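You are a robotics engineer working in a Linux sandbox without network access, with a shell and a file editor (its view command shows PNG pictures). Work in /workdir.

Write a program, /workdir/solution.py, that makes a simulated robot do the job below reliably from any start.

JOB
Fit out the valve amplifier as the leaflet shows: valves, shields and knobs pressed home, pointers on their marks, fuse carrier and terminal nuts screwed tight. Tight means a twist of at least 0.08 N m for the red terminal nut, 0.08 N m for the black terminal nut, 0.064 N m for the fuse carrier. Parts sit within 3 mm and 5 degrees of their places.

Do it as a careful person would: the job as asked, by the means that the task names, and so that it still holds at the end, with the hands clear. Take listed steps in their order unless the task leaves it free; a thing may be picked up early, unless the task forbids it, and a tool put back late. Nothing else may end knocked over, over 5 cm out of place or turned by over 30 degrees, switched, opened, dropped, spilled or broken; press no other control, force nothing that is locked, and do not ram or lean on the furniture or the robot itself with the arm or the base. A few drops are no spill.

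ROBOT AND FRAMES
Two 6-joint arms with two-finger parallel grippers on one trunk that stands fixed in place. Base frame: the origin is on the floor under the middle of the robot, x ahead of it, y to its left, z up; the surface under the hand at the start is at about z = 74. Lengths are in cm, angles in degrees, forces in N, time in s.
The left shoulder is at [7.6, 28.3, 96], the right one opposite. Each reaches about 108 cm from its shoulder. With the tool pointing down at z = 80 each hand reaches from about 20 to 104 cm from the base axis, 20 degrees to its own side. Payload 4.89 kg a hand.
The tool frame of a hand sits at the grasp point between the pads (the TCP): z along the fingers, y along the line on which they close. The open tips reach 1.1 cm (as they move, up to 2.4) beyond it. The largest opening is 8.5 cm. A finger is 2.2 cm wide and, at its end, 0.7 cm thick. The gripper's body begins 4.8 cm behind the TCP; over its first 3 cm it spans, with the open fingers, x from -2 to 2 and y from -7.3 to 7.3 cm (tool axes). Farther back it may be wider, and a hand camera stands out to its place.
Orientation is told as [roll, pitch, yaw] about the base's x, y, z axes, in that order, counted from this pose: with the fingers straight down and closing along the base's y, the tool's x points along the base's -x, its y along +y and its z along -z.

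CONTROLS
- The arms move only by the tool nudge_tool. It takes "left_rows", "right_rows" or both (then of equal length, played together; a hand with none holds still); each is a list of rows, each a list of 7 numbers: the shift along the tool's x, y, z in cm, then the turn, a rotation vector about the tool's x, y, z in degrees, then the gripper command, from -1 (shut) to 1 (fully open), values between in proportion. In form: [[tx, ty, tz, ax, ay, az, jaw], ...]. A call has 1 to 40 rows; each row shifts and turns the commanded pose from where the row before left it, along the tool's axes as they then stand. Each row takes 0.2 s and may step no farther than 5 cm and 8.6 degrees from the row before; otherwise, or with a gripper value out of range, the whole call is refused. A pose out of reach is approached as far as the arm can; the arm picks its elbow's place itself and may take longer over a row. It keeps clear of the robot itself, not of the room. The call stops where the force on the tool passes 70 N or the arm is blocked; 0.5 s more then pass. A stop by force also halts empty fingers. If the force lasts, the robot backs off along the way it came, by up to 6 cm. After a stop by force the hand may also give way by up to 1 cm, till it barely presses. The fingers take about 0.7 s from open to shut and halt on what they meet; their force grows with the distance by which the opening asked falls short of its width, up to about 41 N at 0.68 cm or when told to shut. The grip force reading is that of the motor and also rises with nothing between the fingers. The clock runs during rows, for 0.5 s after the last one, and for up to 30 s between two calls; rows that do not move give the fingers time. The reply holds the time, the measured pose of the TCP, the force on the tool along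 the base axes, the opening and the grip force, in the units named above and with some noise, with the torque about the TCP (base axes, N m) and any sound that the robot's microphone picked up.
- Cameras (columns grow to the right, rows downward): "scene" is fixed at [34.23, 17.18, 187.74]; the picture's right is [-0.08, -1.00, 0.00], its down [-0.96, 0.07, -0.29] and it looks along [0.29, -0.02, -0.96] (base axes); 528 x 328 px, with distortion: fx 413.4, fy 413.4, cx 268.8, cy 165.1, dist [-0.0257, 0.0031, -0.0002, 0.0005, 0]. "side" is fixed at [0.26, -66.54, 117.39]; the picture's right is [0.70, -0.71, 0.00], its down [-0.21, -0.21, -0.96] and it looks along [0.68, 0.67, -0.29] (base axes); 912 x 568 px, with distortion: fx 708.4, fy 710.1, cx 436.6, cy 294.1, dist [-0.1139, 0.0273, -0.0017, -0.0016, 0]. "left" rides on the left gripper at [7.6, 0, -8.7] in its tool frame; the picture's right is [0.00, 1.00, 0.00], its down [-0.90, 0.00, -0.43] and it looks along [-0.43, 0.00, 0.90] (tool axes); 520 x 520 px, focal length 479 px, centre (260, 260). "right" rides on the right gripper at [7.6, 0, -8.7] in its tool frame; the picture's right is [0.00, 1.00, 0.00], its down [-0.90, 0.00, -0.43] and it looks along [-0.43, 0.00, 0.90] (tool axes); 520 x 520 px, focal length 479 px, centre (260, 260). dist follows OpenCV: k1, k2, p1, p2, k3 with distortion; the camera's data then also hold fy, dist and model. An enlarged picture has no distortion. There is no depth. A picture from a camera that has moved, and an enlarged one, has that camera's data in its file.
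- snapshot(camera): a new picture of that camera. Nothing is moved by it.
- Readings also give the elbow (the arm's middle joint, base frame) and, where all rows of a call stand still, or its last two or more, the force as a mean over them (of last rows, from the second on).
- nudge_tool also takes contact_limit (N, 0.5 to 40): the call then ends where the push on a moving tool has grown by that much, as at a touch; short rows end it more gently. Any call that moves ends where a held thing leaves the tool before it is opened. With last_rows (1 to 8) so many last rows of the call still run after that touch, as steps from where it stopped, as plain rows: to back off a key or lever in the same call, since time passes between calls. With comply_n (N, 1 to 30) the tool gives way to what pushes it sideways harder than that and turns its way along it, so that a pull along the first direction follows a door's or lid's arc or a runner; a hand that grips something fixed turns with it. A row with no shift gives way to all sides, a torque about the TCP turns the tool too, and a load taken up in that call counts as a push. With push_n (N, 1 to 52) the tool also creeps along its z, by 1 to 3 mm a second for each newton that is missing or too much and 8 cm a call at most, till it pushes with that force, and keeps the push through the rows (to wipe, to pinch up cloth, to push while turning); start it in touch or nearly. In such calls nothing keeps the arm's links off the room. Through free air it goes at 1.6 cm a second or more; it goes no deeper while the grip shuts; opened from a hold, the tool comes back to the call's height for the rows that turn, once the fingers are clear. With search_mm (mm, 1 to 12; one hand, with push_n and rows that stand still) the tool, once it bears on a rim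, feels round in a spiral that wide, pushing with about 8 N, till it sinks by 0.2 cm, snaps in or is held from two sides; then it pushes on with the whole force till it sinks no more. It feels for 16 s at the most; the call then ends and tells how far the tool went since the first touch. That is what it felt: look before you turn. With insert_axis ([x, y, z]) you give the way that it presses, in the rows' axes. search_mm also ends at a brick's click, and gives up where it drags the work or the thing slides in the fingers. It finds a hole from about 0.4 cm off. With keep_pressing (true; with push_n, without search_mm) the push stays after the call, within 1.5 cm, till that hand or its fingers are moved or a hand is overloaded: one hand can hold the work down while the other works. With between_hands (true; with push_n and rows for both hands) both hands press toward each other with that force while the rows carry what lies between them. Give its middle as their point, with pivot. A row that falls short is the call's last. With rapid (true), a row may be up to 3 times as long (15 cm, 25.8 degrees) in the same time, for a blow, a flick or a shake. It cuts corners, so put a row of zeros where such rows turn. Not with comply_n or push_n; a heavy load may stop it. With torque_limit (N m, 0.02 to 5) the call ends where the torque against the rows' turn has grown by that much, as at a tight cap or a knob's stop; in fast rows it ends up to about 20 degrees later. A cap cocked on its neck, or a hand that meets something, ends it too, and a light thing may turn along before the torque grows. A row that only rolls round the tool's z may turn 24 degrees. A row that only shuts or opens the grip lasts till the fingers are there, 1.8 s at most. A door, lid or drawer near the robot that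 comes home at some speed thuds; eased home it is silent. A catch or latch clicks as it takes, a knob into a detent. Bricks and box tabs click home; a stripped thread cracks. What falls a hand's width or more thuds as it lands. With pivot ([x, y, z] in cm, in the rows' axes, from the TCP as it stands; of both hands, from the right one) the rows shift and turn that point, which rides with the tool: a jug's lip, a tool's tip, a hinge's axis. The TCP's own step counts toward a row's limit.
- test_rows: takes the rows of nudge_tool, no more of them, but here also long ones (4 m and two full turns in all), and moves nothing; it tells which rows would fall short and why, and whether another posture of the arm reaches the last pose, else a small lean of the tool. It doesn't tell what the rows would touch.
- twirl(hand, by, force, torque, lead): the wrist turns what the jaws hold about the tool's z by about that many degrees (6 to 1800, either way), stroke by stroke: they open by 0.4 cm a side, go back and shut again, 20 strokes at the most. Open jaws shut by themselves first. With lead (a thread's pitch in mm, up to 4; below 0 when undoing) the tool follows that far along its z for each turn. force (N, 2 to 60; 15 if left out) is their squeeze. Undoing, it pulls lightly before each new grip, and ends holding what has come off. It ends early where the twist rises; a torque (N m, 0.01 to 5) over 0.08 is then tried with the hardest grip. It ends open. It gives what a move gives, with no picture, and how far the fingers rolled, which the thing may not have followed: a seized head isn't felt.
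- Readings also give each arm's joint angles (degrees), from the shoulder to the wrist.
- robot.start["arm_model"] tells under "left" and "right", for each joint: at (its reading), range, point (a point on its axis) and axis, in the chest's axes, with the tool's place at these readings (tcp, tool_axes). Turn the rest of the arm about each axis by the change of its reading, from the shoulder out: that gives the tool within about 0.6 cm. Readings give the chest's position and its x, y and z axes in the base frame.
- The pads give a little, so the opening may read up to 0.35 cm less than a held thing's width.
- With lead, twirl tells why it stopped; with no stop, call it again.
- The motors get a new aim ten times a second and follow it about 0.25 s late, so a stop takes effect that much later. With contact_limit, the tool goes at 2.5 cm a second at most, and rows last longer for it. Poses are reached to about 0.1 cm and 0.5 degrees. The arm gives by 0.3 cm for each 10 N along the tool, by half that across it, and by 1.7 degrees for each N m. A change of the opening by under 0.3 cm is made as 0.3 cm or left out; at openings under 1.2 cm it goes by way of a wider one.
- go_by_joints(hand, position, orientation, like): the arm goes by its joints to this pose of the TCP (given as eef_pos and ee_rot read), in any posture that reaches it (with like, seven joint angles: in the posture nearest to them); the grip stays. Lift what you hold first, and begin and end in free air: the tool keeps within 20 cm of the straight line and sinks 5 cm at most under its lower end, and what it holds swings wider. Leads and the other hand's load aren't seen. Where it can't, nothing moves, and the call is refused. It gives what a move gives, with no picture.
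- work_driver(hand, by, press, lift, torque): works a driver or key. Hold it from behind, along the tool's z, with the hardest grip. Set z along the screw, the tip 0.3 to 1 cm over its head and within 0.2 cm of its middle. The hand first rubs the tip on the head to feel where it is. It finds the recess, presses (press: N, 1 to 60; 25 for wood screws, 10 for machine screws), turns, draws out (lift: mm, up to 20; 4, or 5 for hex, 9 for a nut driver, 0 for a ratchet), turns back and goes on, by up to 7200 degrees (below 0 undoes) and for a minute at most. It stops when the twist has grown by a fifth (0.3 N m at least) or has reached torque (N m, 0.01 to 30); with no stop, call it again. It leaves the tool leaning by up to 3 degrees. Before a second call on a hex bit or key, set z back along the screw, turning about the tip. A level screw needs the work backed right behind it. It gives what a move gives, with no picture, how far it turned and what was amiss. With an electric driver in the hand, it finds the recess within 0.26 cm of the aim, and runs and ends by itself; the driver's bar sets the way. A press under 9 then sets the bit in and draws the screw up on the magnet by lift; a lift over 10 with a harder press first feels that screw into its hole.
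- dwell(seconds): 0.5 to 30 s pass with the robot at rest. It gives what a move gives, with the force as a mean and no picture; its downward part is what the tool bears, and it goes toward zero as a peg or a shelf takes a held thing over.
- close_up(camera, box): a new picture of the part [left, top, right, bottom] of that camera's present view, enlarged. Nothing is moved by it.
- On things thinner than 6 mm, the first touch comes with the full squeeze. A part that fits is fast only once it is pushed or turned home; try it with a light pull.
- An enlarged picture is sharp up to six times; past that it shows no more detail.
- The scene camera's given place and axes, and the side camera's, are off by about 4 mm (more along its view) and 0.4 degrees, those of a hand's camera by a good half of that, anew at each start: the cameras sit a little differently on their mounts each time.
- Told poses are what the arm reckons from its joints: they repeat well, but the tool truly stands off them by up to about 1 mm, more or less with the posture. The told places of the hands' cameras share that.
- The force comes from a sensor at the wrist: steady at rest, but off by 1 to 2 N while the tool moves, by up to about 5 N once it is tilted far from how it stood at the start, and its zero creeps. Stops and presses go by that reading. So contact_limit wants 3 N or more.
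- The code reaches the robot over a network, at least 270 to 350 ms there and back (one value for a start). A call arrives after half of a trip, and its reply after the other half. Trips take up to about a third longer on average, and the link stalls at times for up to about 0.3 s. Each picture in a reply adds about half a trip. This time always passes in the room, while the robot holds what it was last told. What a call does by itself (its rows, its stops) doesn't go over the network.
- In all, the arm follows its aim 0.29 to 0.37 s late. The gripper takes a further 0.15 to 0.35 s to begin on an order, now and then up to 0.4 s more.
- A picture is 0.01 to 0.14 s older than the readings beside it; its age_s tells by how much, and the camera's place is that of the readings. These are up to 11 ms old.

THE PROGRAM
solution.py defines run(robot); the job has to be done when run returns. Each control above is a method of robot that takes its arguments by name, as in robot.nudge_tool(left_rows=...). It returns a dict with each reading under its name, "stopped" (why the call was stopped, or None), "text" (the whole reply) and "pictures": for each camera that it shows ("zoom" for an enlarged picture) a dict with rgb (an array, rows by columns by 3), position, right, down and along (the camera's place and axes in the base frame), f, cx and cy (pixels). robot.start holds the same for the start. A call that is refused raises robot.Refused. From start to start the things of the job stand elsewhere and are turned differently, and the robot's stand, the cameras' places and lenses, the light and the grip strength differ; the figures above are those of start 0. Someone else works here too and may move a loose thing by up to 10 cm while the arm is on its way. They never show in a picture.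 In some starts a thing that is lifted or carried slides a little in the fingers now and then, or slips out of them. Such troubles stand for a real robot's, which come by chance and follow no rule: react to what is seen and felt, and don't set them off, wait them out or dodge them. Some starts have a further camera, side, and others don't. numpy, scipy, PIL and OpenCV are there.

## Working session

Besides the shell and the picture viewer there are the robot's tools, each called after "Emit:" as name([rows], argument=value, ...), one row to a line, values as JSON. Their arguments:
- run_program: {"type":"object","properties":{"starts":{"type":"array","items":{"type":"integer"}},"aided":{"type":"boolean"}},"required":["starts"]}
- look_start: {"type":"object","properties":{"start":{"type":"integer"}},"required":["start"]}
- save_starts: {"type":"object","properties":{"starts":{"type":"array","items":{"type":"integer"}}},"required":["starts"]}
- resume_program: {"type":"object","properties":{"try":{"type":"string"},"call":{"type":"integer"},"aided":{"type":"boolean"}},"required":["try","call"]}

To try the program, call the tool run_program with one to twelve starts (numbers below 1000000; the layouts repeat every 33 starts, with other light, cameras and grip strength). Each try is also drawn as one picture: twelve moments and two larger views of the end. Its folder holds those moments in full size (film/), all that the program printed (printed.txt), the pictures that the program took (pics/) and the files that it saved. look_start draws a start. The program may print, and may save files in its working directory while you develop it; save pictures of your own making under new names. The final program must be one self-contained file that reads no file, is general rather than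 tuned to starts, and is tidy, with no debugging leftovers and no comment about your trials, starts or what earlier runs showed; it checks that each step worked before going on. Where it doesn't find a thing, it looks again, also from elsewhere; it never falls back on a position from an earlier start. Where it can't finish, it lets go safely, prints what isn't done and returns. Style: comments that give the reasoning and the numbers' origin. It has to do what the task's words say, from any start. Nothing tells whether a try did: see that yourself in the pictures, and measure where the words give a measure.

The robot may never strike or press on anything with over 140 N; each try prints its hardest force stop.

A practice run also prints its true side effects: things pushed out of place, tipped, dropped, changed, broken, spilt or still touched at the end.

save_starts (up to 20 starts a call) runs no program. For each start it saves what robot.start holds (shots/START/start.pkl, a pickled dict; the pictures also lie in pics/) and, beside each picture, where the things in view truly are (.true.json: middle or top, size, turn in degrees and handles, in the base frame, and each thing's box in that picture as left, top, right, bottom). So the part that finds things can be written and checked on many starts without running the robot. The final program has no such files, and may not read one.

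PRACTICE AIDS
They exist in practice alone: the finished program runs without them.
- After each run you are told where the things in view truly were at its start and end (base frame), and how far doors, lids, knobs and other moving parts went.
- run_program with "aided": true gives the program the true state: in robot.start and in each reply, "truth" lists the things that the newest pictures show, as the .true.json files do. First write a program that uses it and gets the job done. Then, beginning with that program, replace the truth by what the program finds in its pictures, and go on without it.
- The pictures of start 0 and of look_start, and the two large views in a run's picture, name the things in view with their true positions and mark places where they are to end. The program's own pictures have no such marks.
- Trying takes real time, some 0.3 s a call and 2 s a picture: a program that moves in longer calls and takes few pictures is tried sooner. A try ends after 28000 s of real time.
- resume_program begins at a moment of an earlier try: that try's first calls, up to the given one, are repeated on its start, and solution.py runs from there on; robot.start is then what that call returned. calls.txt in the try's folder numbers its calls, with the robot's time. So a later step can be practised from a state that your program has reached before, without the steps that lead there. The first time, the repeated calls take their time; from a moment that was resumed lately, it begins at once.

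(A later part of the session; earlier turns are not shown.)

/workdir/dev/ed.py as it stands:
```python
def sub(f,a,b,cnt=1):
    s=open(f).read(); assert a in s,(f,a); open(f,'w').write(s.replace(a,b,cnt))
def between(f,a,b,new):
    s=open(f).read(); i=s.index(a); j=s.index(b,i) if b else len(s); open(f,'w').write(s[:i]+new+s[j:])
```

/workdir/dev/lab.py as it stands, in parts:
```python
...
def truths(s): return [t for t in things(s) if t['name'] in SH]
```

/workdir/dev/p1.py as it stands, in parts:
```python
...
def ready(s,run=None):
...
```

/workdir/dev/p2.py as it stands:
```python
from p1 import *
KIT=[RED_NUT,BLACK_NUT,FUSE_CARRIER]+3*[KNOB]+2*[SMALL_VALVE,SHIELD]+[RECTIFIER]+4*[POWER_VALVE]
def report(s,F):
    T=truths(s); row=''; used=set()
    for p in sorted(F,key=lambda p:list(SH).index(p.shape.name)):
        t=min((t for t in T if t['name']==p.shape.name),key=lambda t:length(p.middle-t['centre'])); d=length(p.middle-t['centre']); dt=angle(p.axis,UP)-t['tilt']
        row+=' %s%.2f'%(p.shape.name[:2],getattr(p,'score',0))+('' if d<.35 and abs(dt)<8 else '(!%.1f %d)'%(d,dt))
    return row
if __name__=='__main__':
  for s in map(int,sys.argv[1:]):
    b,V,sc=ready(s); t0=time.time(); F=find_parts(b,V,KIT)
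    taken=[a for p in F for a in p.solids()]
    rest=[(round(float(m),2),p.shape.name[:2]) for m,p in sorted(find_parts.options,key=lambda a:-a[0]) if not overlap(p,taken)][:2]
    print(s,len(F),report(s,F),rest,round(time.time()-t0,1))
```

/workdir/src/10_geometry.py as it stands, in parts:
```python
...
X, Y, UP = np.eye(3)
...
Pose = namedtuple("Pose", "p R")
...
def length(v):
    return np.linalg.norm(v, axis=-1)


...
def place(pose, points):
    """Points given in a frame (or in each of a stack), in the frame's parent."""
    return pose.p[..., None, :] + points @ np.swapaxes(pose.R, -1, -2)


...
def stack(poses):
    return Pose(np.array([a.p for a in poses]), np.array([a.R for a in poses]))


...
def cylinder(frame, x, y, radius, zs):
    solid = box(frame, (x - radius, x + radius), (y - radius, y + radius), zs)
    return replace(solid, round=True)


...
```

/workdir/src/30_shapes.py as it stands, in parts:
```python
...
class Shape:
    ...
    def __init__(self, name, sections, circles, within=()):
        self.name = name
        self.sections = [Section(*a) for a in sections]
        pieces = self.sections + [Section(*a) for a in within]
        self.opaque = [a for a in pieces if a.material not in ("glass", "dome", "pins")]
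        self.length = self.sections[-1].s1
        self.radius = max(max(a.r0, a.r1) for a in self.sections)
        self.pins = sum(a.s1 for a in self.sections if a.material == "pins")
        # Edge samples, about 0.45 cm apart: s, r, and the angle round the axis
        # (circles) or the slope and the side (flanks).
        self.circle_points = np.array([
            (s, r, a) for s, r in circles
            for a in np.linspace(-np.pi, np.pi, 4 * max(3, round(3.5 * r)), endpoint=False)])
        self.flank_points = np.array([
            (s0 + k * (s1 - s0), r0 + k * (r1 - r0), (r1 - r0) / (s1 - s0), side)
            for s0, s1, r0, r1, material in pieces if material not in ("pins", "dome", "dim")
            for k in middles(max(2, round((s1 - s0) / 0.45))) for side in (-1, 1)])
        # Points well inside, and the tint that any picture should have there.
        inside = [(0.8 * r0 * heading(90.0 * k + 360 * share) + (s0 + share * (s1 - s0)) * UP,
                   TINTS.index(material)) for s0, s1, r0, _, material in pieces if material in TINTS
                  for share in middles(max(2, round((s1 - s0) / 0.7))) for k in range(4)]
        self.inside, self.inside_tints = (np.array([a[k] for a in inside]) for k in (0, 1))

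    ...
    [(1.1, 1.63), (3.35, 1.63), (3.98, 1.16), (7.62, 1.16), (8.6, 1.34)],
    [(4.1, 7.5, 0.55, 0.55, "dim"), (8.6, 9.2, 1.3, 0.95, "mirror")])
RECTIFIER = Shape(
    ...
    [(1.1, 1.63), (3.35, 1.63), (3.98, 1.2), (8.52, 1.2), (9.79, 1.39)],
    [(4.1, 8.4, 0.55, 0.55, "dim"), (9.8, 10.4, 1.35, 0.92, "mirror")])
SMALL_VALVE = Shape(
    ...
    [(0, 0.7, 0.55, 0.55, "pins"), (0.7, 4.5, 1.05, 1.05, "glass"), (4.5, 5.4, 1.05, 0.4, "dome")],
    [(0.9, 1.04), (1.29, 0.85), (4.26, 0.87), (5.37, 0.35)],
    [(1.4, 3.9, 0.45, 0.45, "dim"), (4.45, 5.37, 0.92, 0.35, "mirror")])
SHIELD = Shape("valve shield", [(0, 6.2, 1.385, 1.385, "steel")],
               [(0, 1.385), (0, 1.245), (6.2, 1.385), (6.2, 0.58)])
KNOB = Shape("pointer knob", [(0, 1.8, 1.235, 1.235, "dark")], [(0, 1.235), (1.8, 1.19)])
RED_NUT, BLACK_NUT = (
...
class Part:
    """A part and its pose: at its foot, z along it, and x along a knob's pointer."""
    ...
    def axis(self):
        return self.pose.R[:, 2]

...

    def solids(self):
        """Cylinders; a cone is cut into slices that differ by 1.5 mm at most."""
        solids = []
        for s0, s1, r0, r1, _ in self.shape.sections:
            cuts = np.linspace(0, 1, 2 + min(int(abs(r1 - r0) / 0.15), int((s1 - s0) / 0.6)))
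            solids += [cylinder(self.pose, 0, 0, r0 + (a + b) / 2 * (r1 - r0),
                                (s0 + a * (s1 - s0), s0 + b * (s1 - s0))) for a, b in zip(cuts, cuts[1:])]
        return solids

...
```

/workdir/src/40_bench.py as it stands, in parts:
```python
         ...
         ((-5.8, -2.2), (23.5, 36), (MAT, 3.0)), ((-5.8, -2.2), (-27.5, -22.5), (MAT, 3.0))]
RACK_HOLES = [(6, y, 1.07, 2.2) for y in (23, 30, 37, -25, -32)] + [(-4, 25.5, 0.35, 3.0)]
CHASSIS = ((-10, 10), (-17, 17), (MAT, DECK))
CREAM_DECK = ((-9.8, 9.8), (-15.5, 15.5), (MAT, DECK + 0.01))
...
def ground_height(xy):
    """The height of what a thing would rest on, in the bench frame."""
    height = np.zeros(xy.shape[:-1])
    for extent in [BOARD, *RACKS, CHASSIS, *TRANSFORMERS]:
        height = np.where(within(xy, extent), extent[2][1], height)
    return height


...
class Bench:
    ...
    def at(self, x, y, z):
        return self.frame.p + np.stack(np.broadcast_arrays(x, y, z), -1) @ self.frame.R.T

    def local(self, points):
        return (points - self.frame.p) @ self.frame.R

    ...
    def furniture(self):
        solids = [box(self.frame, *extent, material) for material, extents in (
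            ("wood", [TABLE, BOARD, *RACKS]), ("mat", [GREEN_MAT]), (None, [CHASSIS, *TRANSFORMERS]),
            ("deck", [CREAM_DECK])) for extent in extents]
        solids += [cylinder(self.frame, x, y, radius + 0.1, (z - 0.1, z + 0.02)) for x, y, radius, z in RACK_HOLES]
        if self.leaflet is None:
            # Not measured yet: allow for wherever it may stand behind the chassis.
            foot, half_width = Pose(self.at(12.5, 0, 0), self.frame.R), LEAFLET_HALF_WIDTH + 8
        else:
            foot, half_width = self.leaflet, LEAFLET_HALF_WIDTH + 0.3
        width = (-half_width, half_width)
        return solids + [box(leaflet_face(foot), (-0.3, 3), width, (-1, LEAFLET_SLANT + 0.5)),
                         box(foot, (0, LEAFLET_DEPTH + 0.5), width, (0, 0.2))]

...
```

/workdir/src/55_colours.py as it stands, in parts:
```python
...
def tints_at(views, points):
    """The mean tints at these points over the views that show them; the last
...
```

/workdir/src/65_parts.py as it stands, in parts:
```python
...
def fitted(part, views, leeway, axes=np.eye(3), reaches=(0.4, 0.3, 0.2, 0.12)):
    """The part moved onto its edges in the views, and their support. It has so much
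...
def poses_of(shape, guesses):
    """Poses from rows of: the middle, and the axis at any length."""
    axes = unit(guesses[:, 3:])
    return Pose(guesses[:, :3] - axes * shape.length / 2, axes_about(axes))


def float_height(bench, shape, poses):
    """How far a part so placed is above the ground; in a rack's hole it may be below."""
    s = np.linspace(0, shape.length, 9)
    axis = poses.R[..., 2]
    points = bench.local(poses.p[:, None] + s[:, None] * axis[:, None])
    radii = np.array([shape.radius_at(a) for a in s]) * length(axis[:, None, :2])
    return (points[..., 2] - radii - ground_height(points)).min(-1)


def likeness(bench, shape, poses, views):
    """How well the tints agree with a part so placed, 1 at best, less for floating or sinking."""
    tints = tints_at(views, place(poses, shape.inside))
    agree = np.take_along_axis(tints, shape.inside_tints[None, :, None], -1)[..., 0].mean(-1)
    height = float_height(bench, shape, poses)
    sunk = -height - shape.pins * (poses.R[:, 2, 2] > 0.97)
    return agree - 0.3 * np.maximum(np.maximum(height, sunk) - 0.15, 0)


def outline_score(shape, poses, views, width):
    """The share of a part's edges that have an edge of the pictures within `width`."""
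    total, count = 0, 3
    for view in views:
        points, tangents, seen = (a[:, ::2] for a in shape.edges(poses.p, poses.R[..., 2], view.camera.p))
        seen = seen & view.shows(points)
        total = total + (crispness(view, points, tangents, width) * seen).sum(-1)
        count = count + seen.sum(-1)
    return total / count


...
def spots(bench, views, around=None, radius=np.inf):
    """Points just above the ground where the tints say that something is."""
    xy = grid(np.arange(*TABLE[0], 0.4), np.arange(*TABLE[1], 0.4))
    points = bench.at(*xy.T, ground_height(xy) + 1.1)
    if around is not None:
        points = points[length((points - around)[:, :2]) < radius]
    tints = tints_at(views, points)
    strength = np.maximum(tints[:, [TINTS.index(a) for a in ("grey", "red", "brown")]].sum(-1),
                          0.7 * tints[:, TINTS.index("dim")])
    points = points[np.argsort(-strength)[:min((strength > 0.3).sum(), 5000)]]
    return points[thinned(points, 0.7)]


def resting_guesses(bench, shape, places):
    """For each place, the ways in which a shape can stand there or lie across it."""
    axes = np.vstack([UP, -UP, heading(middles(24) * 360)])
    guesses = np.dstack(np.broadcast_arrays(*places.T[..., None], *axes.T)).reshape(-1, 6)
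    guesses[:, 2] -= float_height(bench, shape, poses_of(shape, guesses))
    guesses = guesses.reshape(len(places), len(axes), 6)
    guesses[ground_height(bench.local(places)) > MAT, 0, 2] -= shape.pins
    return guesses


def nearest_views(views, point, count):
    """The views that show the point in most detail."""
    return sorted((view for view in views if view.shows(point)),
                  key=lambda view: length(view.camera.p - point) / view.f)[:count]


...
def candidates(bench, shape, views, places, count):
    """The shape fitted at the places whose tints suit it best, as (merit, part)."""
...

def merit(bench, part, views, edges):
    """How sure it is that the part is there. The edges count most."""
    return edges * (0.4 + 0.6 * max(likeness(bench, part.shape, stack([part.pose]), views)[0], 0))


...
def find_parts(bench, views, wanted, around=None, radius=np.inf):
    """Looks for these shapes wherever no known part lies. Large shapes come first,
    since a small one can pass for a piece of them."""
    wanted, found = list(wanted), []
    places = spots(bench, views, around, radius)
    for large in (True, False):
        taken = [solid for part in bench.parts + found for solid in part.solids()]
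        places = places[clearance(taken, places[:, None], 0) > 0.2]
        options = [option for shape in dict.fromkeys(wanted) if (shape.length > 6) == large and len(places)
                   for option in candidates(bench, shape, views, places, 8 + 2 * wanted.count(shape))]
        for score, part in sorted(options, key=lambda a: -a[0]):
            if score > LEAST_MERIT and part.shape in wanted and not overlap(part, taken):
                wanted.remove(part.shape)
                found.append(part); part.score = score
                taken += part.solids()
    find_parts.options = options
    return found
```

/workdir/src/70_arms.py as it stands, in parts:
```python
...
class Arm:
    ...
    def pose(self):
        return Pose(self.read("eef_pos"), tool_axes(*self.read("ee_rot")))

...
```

View /workdir/view/a.png

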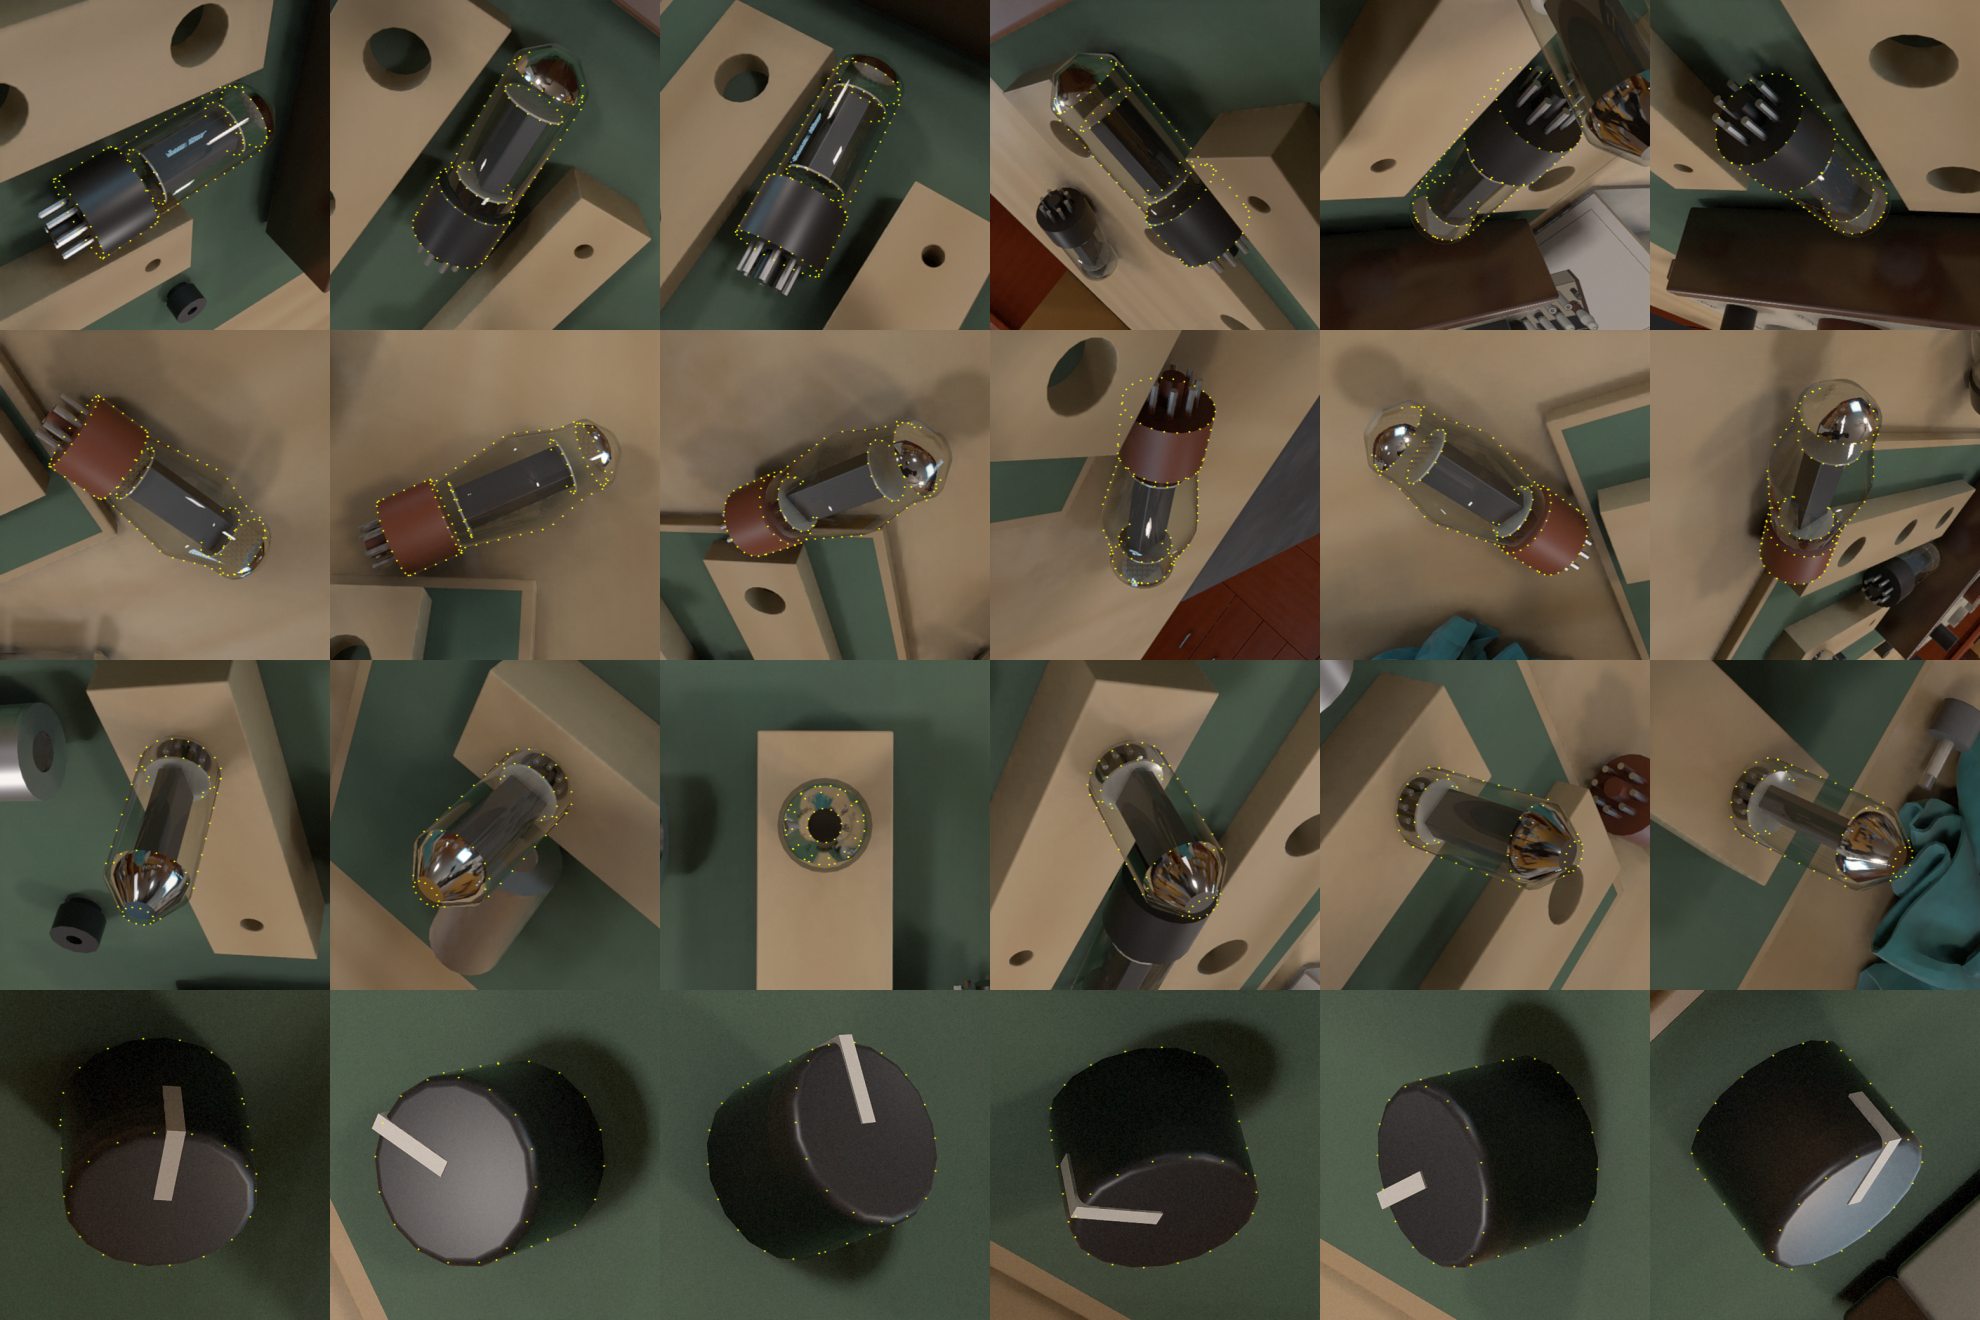

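```bash
cd /workdir && python - <<'E'
import sys; sys.path.insert(0,'dev')
from ed import *
f='src/30_shapes.py'
sub(f,'''    [(0.9, 1.04), (1.29, 0.85), (4.26, 0.87), (5.37, 0.35)],
    [(1.4, 3.9, 0.45, 0.45, "dim"), (4.45, 5.37, 0.92, 0.35, "mirror")])''','''    [(1.0, 1.04), (1.39, 0.85), (4.3, 0.88), (5.4, 0.36)],
    [(1.5, 4.0, 0.45, 0.45, "dim"), (4.5, 5.4, 0.9, 0.36, "mirror")])''')
sub(f,'(8.6, 9.2, 1.3, 0.95, "mirror")','(8.6, 9.2, 1.34, 0.98, "mirror")')
sub(f,'(9.8, 10.4, 1.35, 0.92, "mirror")','(9.8, 10.4, 1.39, 0.92, "mirror")')
sub(f,'[(0, 1.235), (1.8, 1.19)]','[(0, 1.235), (1.77, 1.195)]')
sub(f,'''        self.pins = sum(a.s1 for a in self.sections if a.material == "pins")
''','')
sub(f,'''    def solids(self):
        """Cylinders;''','''    def flipped(self):
        return replace(self, pose=Pose(self.pose.p + self.axis * self.shape.length, self.pose.R * [1, -1, -1]))

    def solids(self):
        """Cylinders;''')
f='src/40_bench.py'
sub(f,'''RACK_HOLES = [(6, y, 1.07, 2.2) for y in (23, 30, 37, -25, -32)] + [(-4, 25.5, 0.35, 3.0)]
''','''# The holes in the racks: x, y, the height of the rim, and the radius.
RACK_HOLES = np.array([(6, y, 2.2, 1.07) for y in (23, 30, 37, -25, -32)]
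                      + [(-4, 33.5, 3.0, 0.65), (-4, -25, 3.0, 0.65), (-4, 25.5, 3.0, 0.35)])
''')
sub(f,'''        solids += [cylinder(self.frame, x, y, radius + 0.1, (z - 0.1, z + 0.02)) for x, y, radius, z in RACK_HOLES]
''','')
f='src/65_parts.py'
sub(f,'''    """How far a part so placed is above the ground; in a rack's hole it may be below."""''','''    """How far a part so placed is above the ground."""''')
sub(f,'''    return (points[..., 2] - radii - ground_height(points)).min(-1)''','''    in_hole = (length(points[:, :1, :2] - RACK_HOLES[:, :2]) < 0.4).any(-1) & (axis[:, 2] > 0.97)
    return (points[..., 2] - radii - ground_height(points)).min(-1) + in_hole * shape.sections[0].s1''')
between(f,'    height = float_height(bench, shape, poses)\n    sunk','def outline_score','''    return agree - 0.3 * np.maximum(np.abs(float_height(bench, shape, poses)) - 0.15, 0)


''')
sub(f,'''    points = bench.at(*xy.T, ground_height(xy) + 1.1)
''','''    xy = xy[(length(xy[:, None] - RACK_HOLES[:, :2]) > RACK_HOLES[:, 3] + 0.5).all(-1)]
    points = bench.at(*xy.T, ground_height(xy) + 1.1)
''')
between(f,'    guesses = guesses.reshape(len(places), len(axes), 6)','def nearest_views','''    return guesses.reshape(len(places), len(axes), 6)


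''')
sub(f,'''def merit(''','''def in_racks(bench, shape, views):
    """The shape fitted in each rack hole that is made for it, as (merit, part)."""
    plug, found = shape.sections[0], []
    for x, y, z, radius in RACK_HOLES:
        part = Part(shape, Pose(bench.at(x, y, z - plug.s1), bench.frame.R))
        if 0 < radius - plug.r0 < 0.2 and plug.s1 < shape.length - 1.2:
            near = nearest_views(views, part.middle, 4)
            part, edges = fitted(part, near, [0.1] * 3 + [0.03] * 3, reaches=(0.25, 0.15))
            found.append((merit(bench, part, near, edges), part))
    return found


def merit(''')
between(f,'        options = [option for shape','        for score, part in sorted','''        options = []
        for shape in dict.fromkeys(a for a in wanted if (a.length > 6) == large):
            options += in_racks(bench, shape, views)
            if len(places):
                options += candidates(bench, shape, views, places, 6 + 2 * wanted.count(shape))
''')
sub(f,"    find_parts.options = options\n","        find_parts.options += options\n")
sub(f,"    wanted, found = list(wanted), []\n","    wanted, found = list(wanted), []; find_parts.options = []\n")
E
python dev/p2.py 0 1 2 3 4 5 > /tmp/a & python dev/p2.py 6 7 8 9 10 11 > /tmp/b; wait; cat /tmp/a /tmp/b
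```

```text
0 15  po0.52 po0.51 po0.48 po0.48 re0.53 sm0.53 sm0.49 va0.59 va0.54 po0.71 po0.69 po0.64 re0.66 bl0.61 fu0.55(!0.4 -13) [(0.36, 'fu'), (0.3, 'fu')] 14.7
1 15  po0.58 po0.56 po0.45 po0.37 re0.52 sm0.54 sm0.42 va0.58 va0.49 po0.67 po0.65 po0.65 re0.35(!0.2 71) bl0.59 fu0.54 [(0.37, 'fu'), (0.29, 'po')] 13.0
2 14  po0.51 po0.48 po0.47 po0.36 sm0.50 sm0.48 va0.61 va0.50 po0.71 po0.69 po0.68 re0.76 bl0.57 fu0.54 [(0.34, 'fu'), (0.29, 'bl')] 13.8
3 15  po0.50 po0.50 po0.48 po0.36(!0.2 -9) re0.50 sm0.51 sm0.50 va0.59 va0.49 po0.77 po0.68 po0.66 re0.73 bl0.63 fu0.58 [(0.41, 'po'), (0.36, 'fu')] 15.2
4 15  po0.51 po0.49 po0.44 po0.43 re0.57 sm0.52 sm0.51 va0.54 va0.50 po0.75(!0.4 0) po0.67 po0.57 re0.66 bl0.40 fu0.49 [(0.42, 'fu'), (0.41, 'po')] 13.1
5 15  po0.47 po0.44 po0.43 po0.42 re0.45 sm0.47 sm0.41 va0.54 va0.50 po0.68 po0.64 po0.51(!0.5 1) re0.66 bl0.62 fu0.56 [(0.38, 'sm'), (0.38, 'fu')] 14.4
6 15  po0.51 po0.50 po0.38 po0.35(!0.5 1) re0.47 sm0.56 sm0.44 va0.62 va0.53 po0.72 po0.72 po0.69 re0.65 bl0.62 fu0.49 [(0.39, 'fu'), (0.27, 'sm')] 13.7
7 14  po0.53 po0.52 po0.47 re0.54 sm0.54(!29.5 4) sm0.52 va0.59 va0.59 po0.71 po0.69 po0.66 re0.80 bl0.75 fu0.53 [(0.45, 'sm'), (0.38, 'fu')] 14.3
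8 15  po0.60 po0.55 po0.52 po0.49 re0.56 sm0.50 sm0.47 va0.64 va0.52 po0.71 po0.70 po0.63 re0.77 bl0.67 fu0.61 [(0.47, 'fu'), (0.3, 'fu')] 13.7
9 15  po0.54 po0.52 po0.52 po0.51 re0.55 sm0.54 sm0.51 va0.65 va0.63 po0.72 po0.70 po0.68 re0.79 bl0.68 fu0.53 [(0.39, 'sm'), (0.36, 'po')] 13.9
10 15  po0.51 po0.51 po0.50 po0.42 re0.52 sm0.50 sm0.46 va0.66 va0.48 po0.76 po0.64 po0.59(!0.2 178) re0.64 bl0.60 fu0.33(!29.0 -85) [(0.32, 'sm'), (0.29, 'fu')] 15.9
11 15  po0.49 po0.48 po0.48 po0.45 re0.55 sm0.53 sm0.42 va0.61 va0.56 po0.68 po0.67 po0.60 re0.63 bl0.58 fu0.57 [(0.36, 'fu'), (0.26, 'fu')] 14.5
```

```bash
cd /workdir && cat > dev/o13.py <<'E'
from p2 import *
for s,name in((2,'rectifier valve'),(7,'power valve')):
    b,V,_=ready(s); t=[t for t in truths(s) if t['name']==name and t['tilt']<10][0]; sh=SH[name]; c=np.array(t['centre']); print(b.local(c))
    P=spots(b,V); g=resting_guesses(b,sh,P); sc=likeness(b,sh,poses_of(sh,g.reshape(-1,6)),V).reshape(len(P),-1)
    k=np.argsort(length((P-c)[:,:2]))[:4]; print(len(P),length((P[k]-c)[:,:2]),sc[k,0],sc[k].max(1),(sc[:,0]>sc[k[0],0]).sum())
    p=Part(sh,Pose(c-UP*sh.length/2,np.eye(3))); W=nearest_views(V,c,4); print(len(W),likeness(b,sh,stack([p.pose]),V),fitted(p,W,[.3]*6)[1])
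    print(tints_at(V,place(p.pose,sh.inside))[::4])
E
python dev/o13.py
```

```text
[10.5  31.51  6.23]
816 [0.54 0.72 0.78 0.92] [0.48 0.49 0.43 0.36] [0.48 0.49 0.43 0.4 ] 33
4 [0.53] 0.6453528840982026
[[0.01 0.01 0.51 0.01 0.   0.73 0.1  0.   4.  ]
 [0.   0.   0.35 0.   0.01 0.95 0.02 0.   4.  ]
 [0.39 0.39 0.71 0.18 0.   0.16 0.26 0.   4.  ]
 [0.15 0.15 0.54 0.02 0.   0.   0.71 0.   4.  ]
 [0.1  0.1  0.61 0.01 0.   0.01 0.71 0.   4.  ]
 [0.06 0.06 0.46 0.01 0.   0.   0.79 0.   4.  ]
 [0.23 0.23 0.48 0.14 0.   0.   0.35 0.   4.  ]
 [0.24 0.18 0.65 0.22 0.   0.01 0.7  0.   4.  ]
 [0.78 0.66 0.72 0.6  0.   0.01 0.17 0.   4.  ]]
[10.9  32.24  5.64]
878 [0.57 0.71 0.73 0.96] [0.39 0.52 0.39 0.49] [0.46 0.52 0.49 0.49] 160
4 [0.58] 0.656211259567116
[[0.62 0.61 0.66 0.09 0.   0.   0.14 0.   4.  ]
 [0.71 0.71 0.89 0.07 0.   0.01 0.25 0.   4.  ]
 [0.26 0.26 0.71 0.05 0.   0.01 0.66 0.   4.  ]
 [0.08 0.08 0.67 0.03 0.   0.   0.54 0.   4.  ]
 [0.01 0.01 0.49 0.   0.   0.   0.69 0.   4.  ]
 [0.09 0.06 0.45 0.09 0.   0.   0.73 0.   4.  ]
 [0.13 0.13 0.64 0.09 0.   0.01 0.82 0.   4.  ]
 [0.88 0.84 0.84 0.72 0.   0.01 0.07 0.   3.  ]]
```

```bash
cd /workdir; ls; ls src dev runs; wc -l src/*; cat src/10_geometry.py
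```

```text
dev
pics
runs
shots
solution.py
src
start0
view
dev:
D.py
S.py
ba.py
ba2.pkl
ba2.py
ba3.py
ba4.py
build.py
c1.py
c2.py
cal005.pkl
col.pkl
e1.py
e2.py
e3.py
e4.py
e5.py
e6.py
e7.py
e7data.py
ed.py
fake.py
io_.py
kin.py
lab.py
labels.pkl
lib0.py
lib1.py
log.py
m.py
mk7.py
mont.py
o1.py
o10.py
o11.py
o12.py
o13.py
o2.py
o3.py
o4.py
o5.py
o6.py
o7.py
o8.py
o9.py
p1.py
p2.py
summ.py
t1.py
t2.py
t3.py
t4.py
t5.py
t6.py
truth.py

runs:
003_start0
004_start0
005_start0
005_start3
006_start0
007_start0
008_start0
008_start1
008_start10
008_start11
008_start2
008_start3
008_start4
008_start5
008_start6
008_start7
008_start8
008_start9
009_start0
009_start4
009_start5
009_start7

src:
10_geometry.py
20_robot.py
30_shapes.py
40_bench.py
50_views.py
55_colours.py
60_finding.py
65_parts.py
70_arms.py
  193 src/10_geometry.py
  133 src/20_robot.py
  148 src/30_shapes.py
  110 src/40_bench.py
  170 src/50_views.py
   54 src/55_colours.py
  175 src/60_finding.py
  176 src/65_parts.py
  223 src/70_arms.py
 1382 total
from collections import namedtuple
from dataclasses import dataclass, field, replace
from functools import lru_cache
import itertools

import cv2
import numpy as np
from scipy import ndimage
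from scipy.spatial.transform import Rotation

# ----------------------------------------------------------------------------
# Geometry (cm and degrees throughout)
# ----------------------------------------------------------------------------

X, Y, UP = np.eye(3)
HANDS = ("left", "right")
SIDE = {"left": 1.0, "right": -1.0}

# A pose is a position p and a matrix R whose columns are the frame's axes.
# Most functions also take stacks of them.
Pose = namedtuple("Pose", "p R")


class Trouble(Exception):
    """A step did not work; the message says what was seen or felt."""


def unit(v):
    v = np.asarray(v, float)
    return v / np.maximum(np.linalg.norm(v, axis=-1, keepdims=True), 1e-12)


def length(v):
    return np.linalg.norm(v, axis=-1)


def dot(a, b):
    return np.sum(a * b, axis=-1)


def turn(rotation_vector):
    return Rotation.from_rotvec(rotation_vector, degrees=True).as_matrix()


def turn_between(Ra, Rb):
    """The rotation vector from axes Ra to axes Rb, along the axes Ra."""
    return Rotation.from_matrix(np.swapaxes(Ra, -1, -2) @ Rb).as_rotvec(degrees=True)


def angle(a, b):
    return np.degrees(np.arccos(np.clip(dot(unit(a), unit(b)), -1, 1)))


def heading(degrees):
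    a = np.radians(degrees)
    return np.stack([np.cos(a), np.sin(a), np.zeros_like(a)], -1)


def bearing(v):
    return np.degrees(np.arctan2(v[..., 1], v[..., 0]))


def wrap(degrees):
    return (degrees + 180) % 360 - 180


def axes_about(z, hint=UP):
    """Axes with this z, and with x as near to the hint as it can be."""
    x = hint - dot(hint, z)[..., None] * z
    spare = X - z[..., :1] * z
    x = unit(np.where(length(x)[..., None] > 1e-3, x, spare))
    return np.stack([x, np.cross(z, x), z], -1)


def tool_axes(roll, pitch, yaw):
    """The tool's axes for an orientation as the robot tells it."""
    lean = Rotation.from_euler("xyz", [roll, pitch, yaw], degrees=True).as_matrix()
    return lean @ np.diag([-1.0, 1.0, -1.0])


def place(pose, points):
    """Points given in a frame (or in each of a stack), in the frame's parent."""
    return pose.p[..., None, :] + points @ np.swapaxes(pose.R, -1, -2)


def compose(a, b):
    return Pose(a.p + (a.R @ b.p[..., None])[..., 0], a.R @ b.R)


def inverse(a):
    back = np.swapaxes(a.R, -1, -2)
    return Pose(-(back @ a.p[..., None])[..., 0], back)


def shifted(pose, by):
    return Pose(pose.p + by, pose.R)


def pick_out(poses, index):
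    return Pose(poses.p[index], poses.R[index])


def stack(poses):
    return Pose(np.array([a.p for a in poses]), np.array([a.R for a in poses]))


@dataclass
class Solid:
    """A box, or a cylinder about its z, with its half sizes."""
    pose: Pose
    half: np.ndarray
    round: bool = False
    material: str = None

    def distance(self, points):
        """Signed distance from the surface."""
        q = np.abs((points - self.pose.p) @ self.pose.R)
        if self.round:
            q = [np.hypot(q[..., 0], q[..., 1]) - self.half[0], q[..., 2] - self.half[2]]
        else:
            q = [q[..., k] - self.half[k] for k in range(3)]
        outside = np.sqrt(sum(np.maximum(a, 0) ** 2 for a in q))
        return outside + np.minimum(np.maximum.reduce(q), 0)

    def corners(self):
        return place(self.pose, self.half * np.array(list(itertools.product((-1, 1), repeat=3))))

    def entry(self, eye, rays):
        """At what multiple of its length each ray from the eye meets this solid."""
        o = (eye - self.pose.p) @ self.pose.R
        d = rays @ self.pose.R
        d = np.where(np.abs(d) < 1e-9, 1e-9, d)
        a, b = (-self.half - o) / d, (self.half - o) / d
        enter, leave = np.minimum(a, b).max(-1), np.maximum(a, b).min(-1)
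        if self.round:
            dd = d[..., 0] ** 2 + d[..., 1] ** 2
            middle = -(d[..., 0] * o[0] + d[..., 1] * o[1]) / dd
            square = middle ** 2 - (o[0] ** 2 + o[1] ** 2 - self.half[0] ** 2) / dd
            half_chord = np.sqrt(np.maximum(square, 0))
            enter = np.maximum(enter, middle - half_chord)
            leave = np.minimum(leave, middle + half_chord)
        return np.where((enter < leave) & (leave > 0), enter, np.inf)


class Heap:
    """A soft thing, given by the 1 cm cubes that it fills."""

    def __init__(self, frame, corner, filled):
        self.frame, self.corner = frame, corner
        self.field = ndimage.distance_transform_edt(~filled) - ndimage.distance_transform_edt(filled)
        self.field -= 0.5 * np.sign(self.field)
        ends = box(frame, *np.column_stack([corner, corner + filled.shape]))
        self.pose, self.half = ends.pose, ends.half

    def distance(self, points):
        cells = (points - self.frame.p) @ self.frame.R - self.corner
        return ndimage.map_coordinates(self.field, cells.T, order=1, mode="nearest")


def box(frame, xs, ys, zs, material=None):
    low, high = np.array([xs, ys, zs], float).T
    return Solid(Pose(place(frame, (low + high)[None] / 2)[0], frame.R), (high - low) / 2,
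                 material=material)


def cylinder(frame, x, y, radius, zs):
    solid = box(frame, (x - radius, x + radius), (y - radius, y + radius), zs)
    return replace(solid, round=True)


def clearance(solids, centres, radii):
    """Per row of spheres, the least gap to any solid (3 cm counts as far)."""
    gap = np.full(centres.shape[:-1], 3.0)
    flat = centres.reshape(-1, 3)
    radii = np.broadcast_to(radii, gap.shape).ravel()
    gap = gap.ravel()
    for solid in solids:
        extent = np.abs(solid.pose.R) @ solid.half + 3.0
        near = np.nonzero(np.abs(flat[:, 2] - solid.pose.p[2]) < extent[2] + radii)[0]
        for k in (0, 1):
            near = near[np.abs(flat[near, k] - solid.pose.p[k]) < extent[k] + radii[near]]
        if len(near):
            gap[near] = np.minimum(gap[near], solid.distance(flat[near]) - radii[near])
    return gap.reshape(centres.shape[:-1]).min(-1)


def hidden(solids, eye, points):
    behind = np.zeros(points.shape[:-1], bool)
    for solid in solids:
        behind |= solid.entry(eye, points - eye) < 1
    return behind
```

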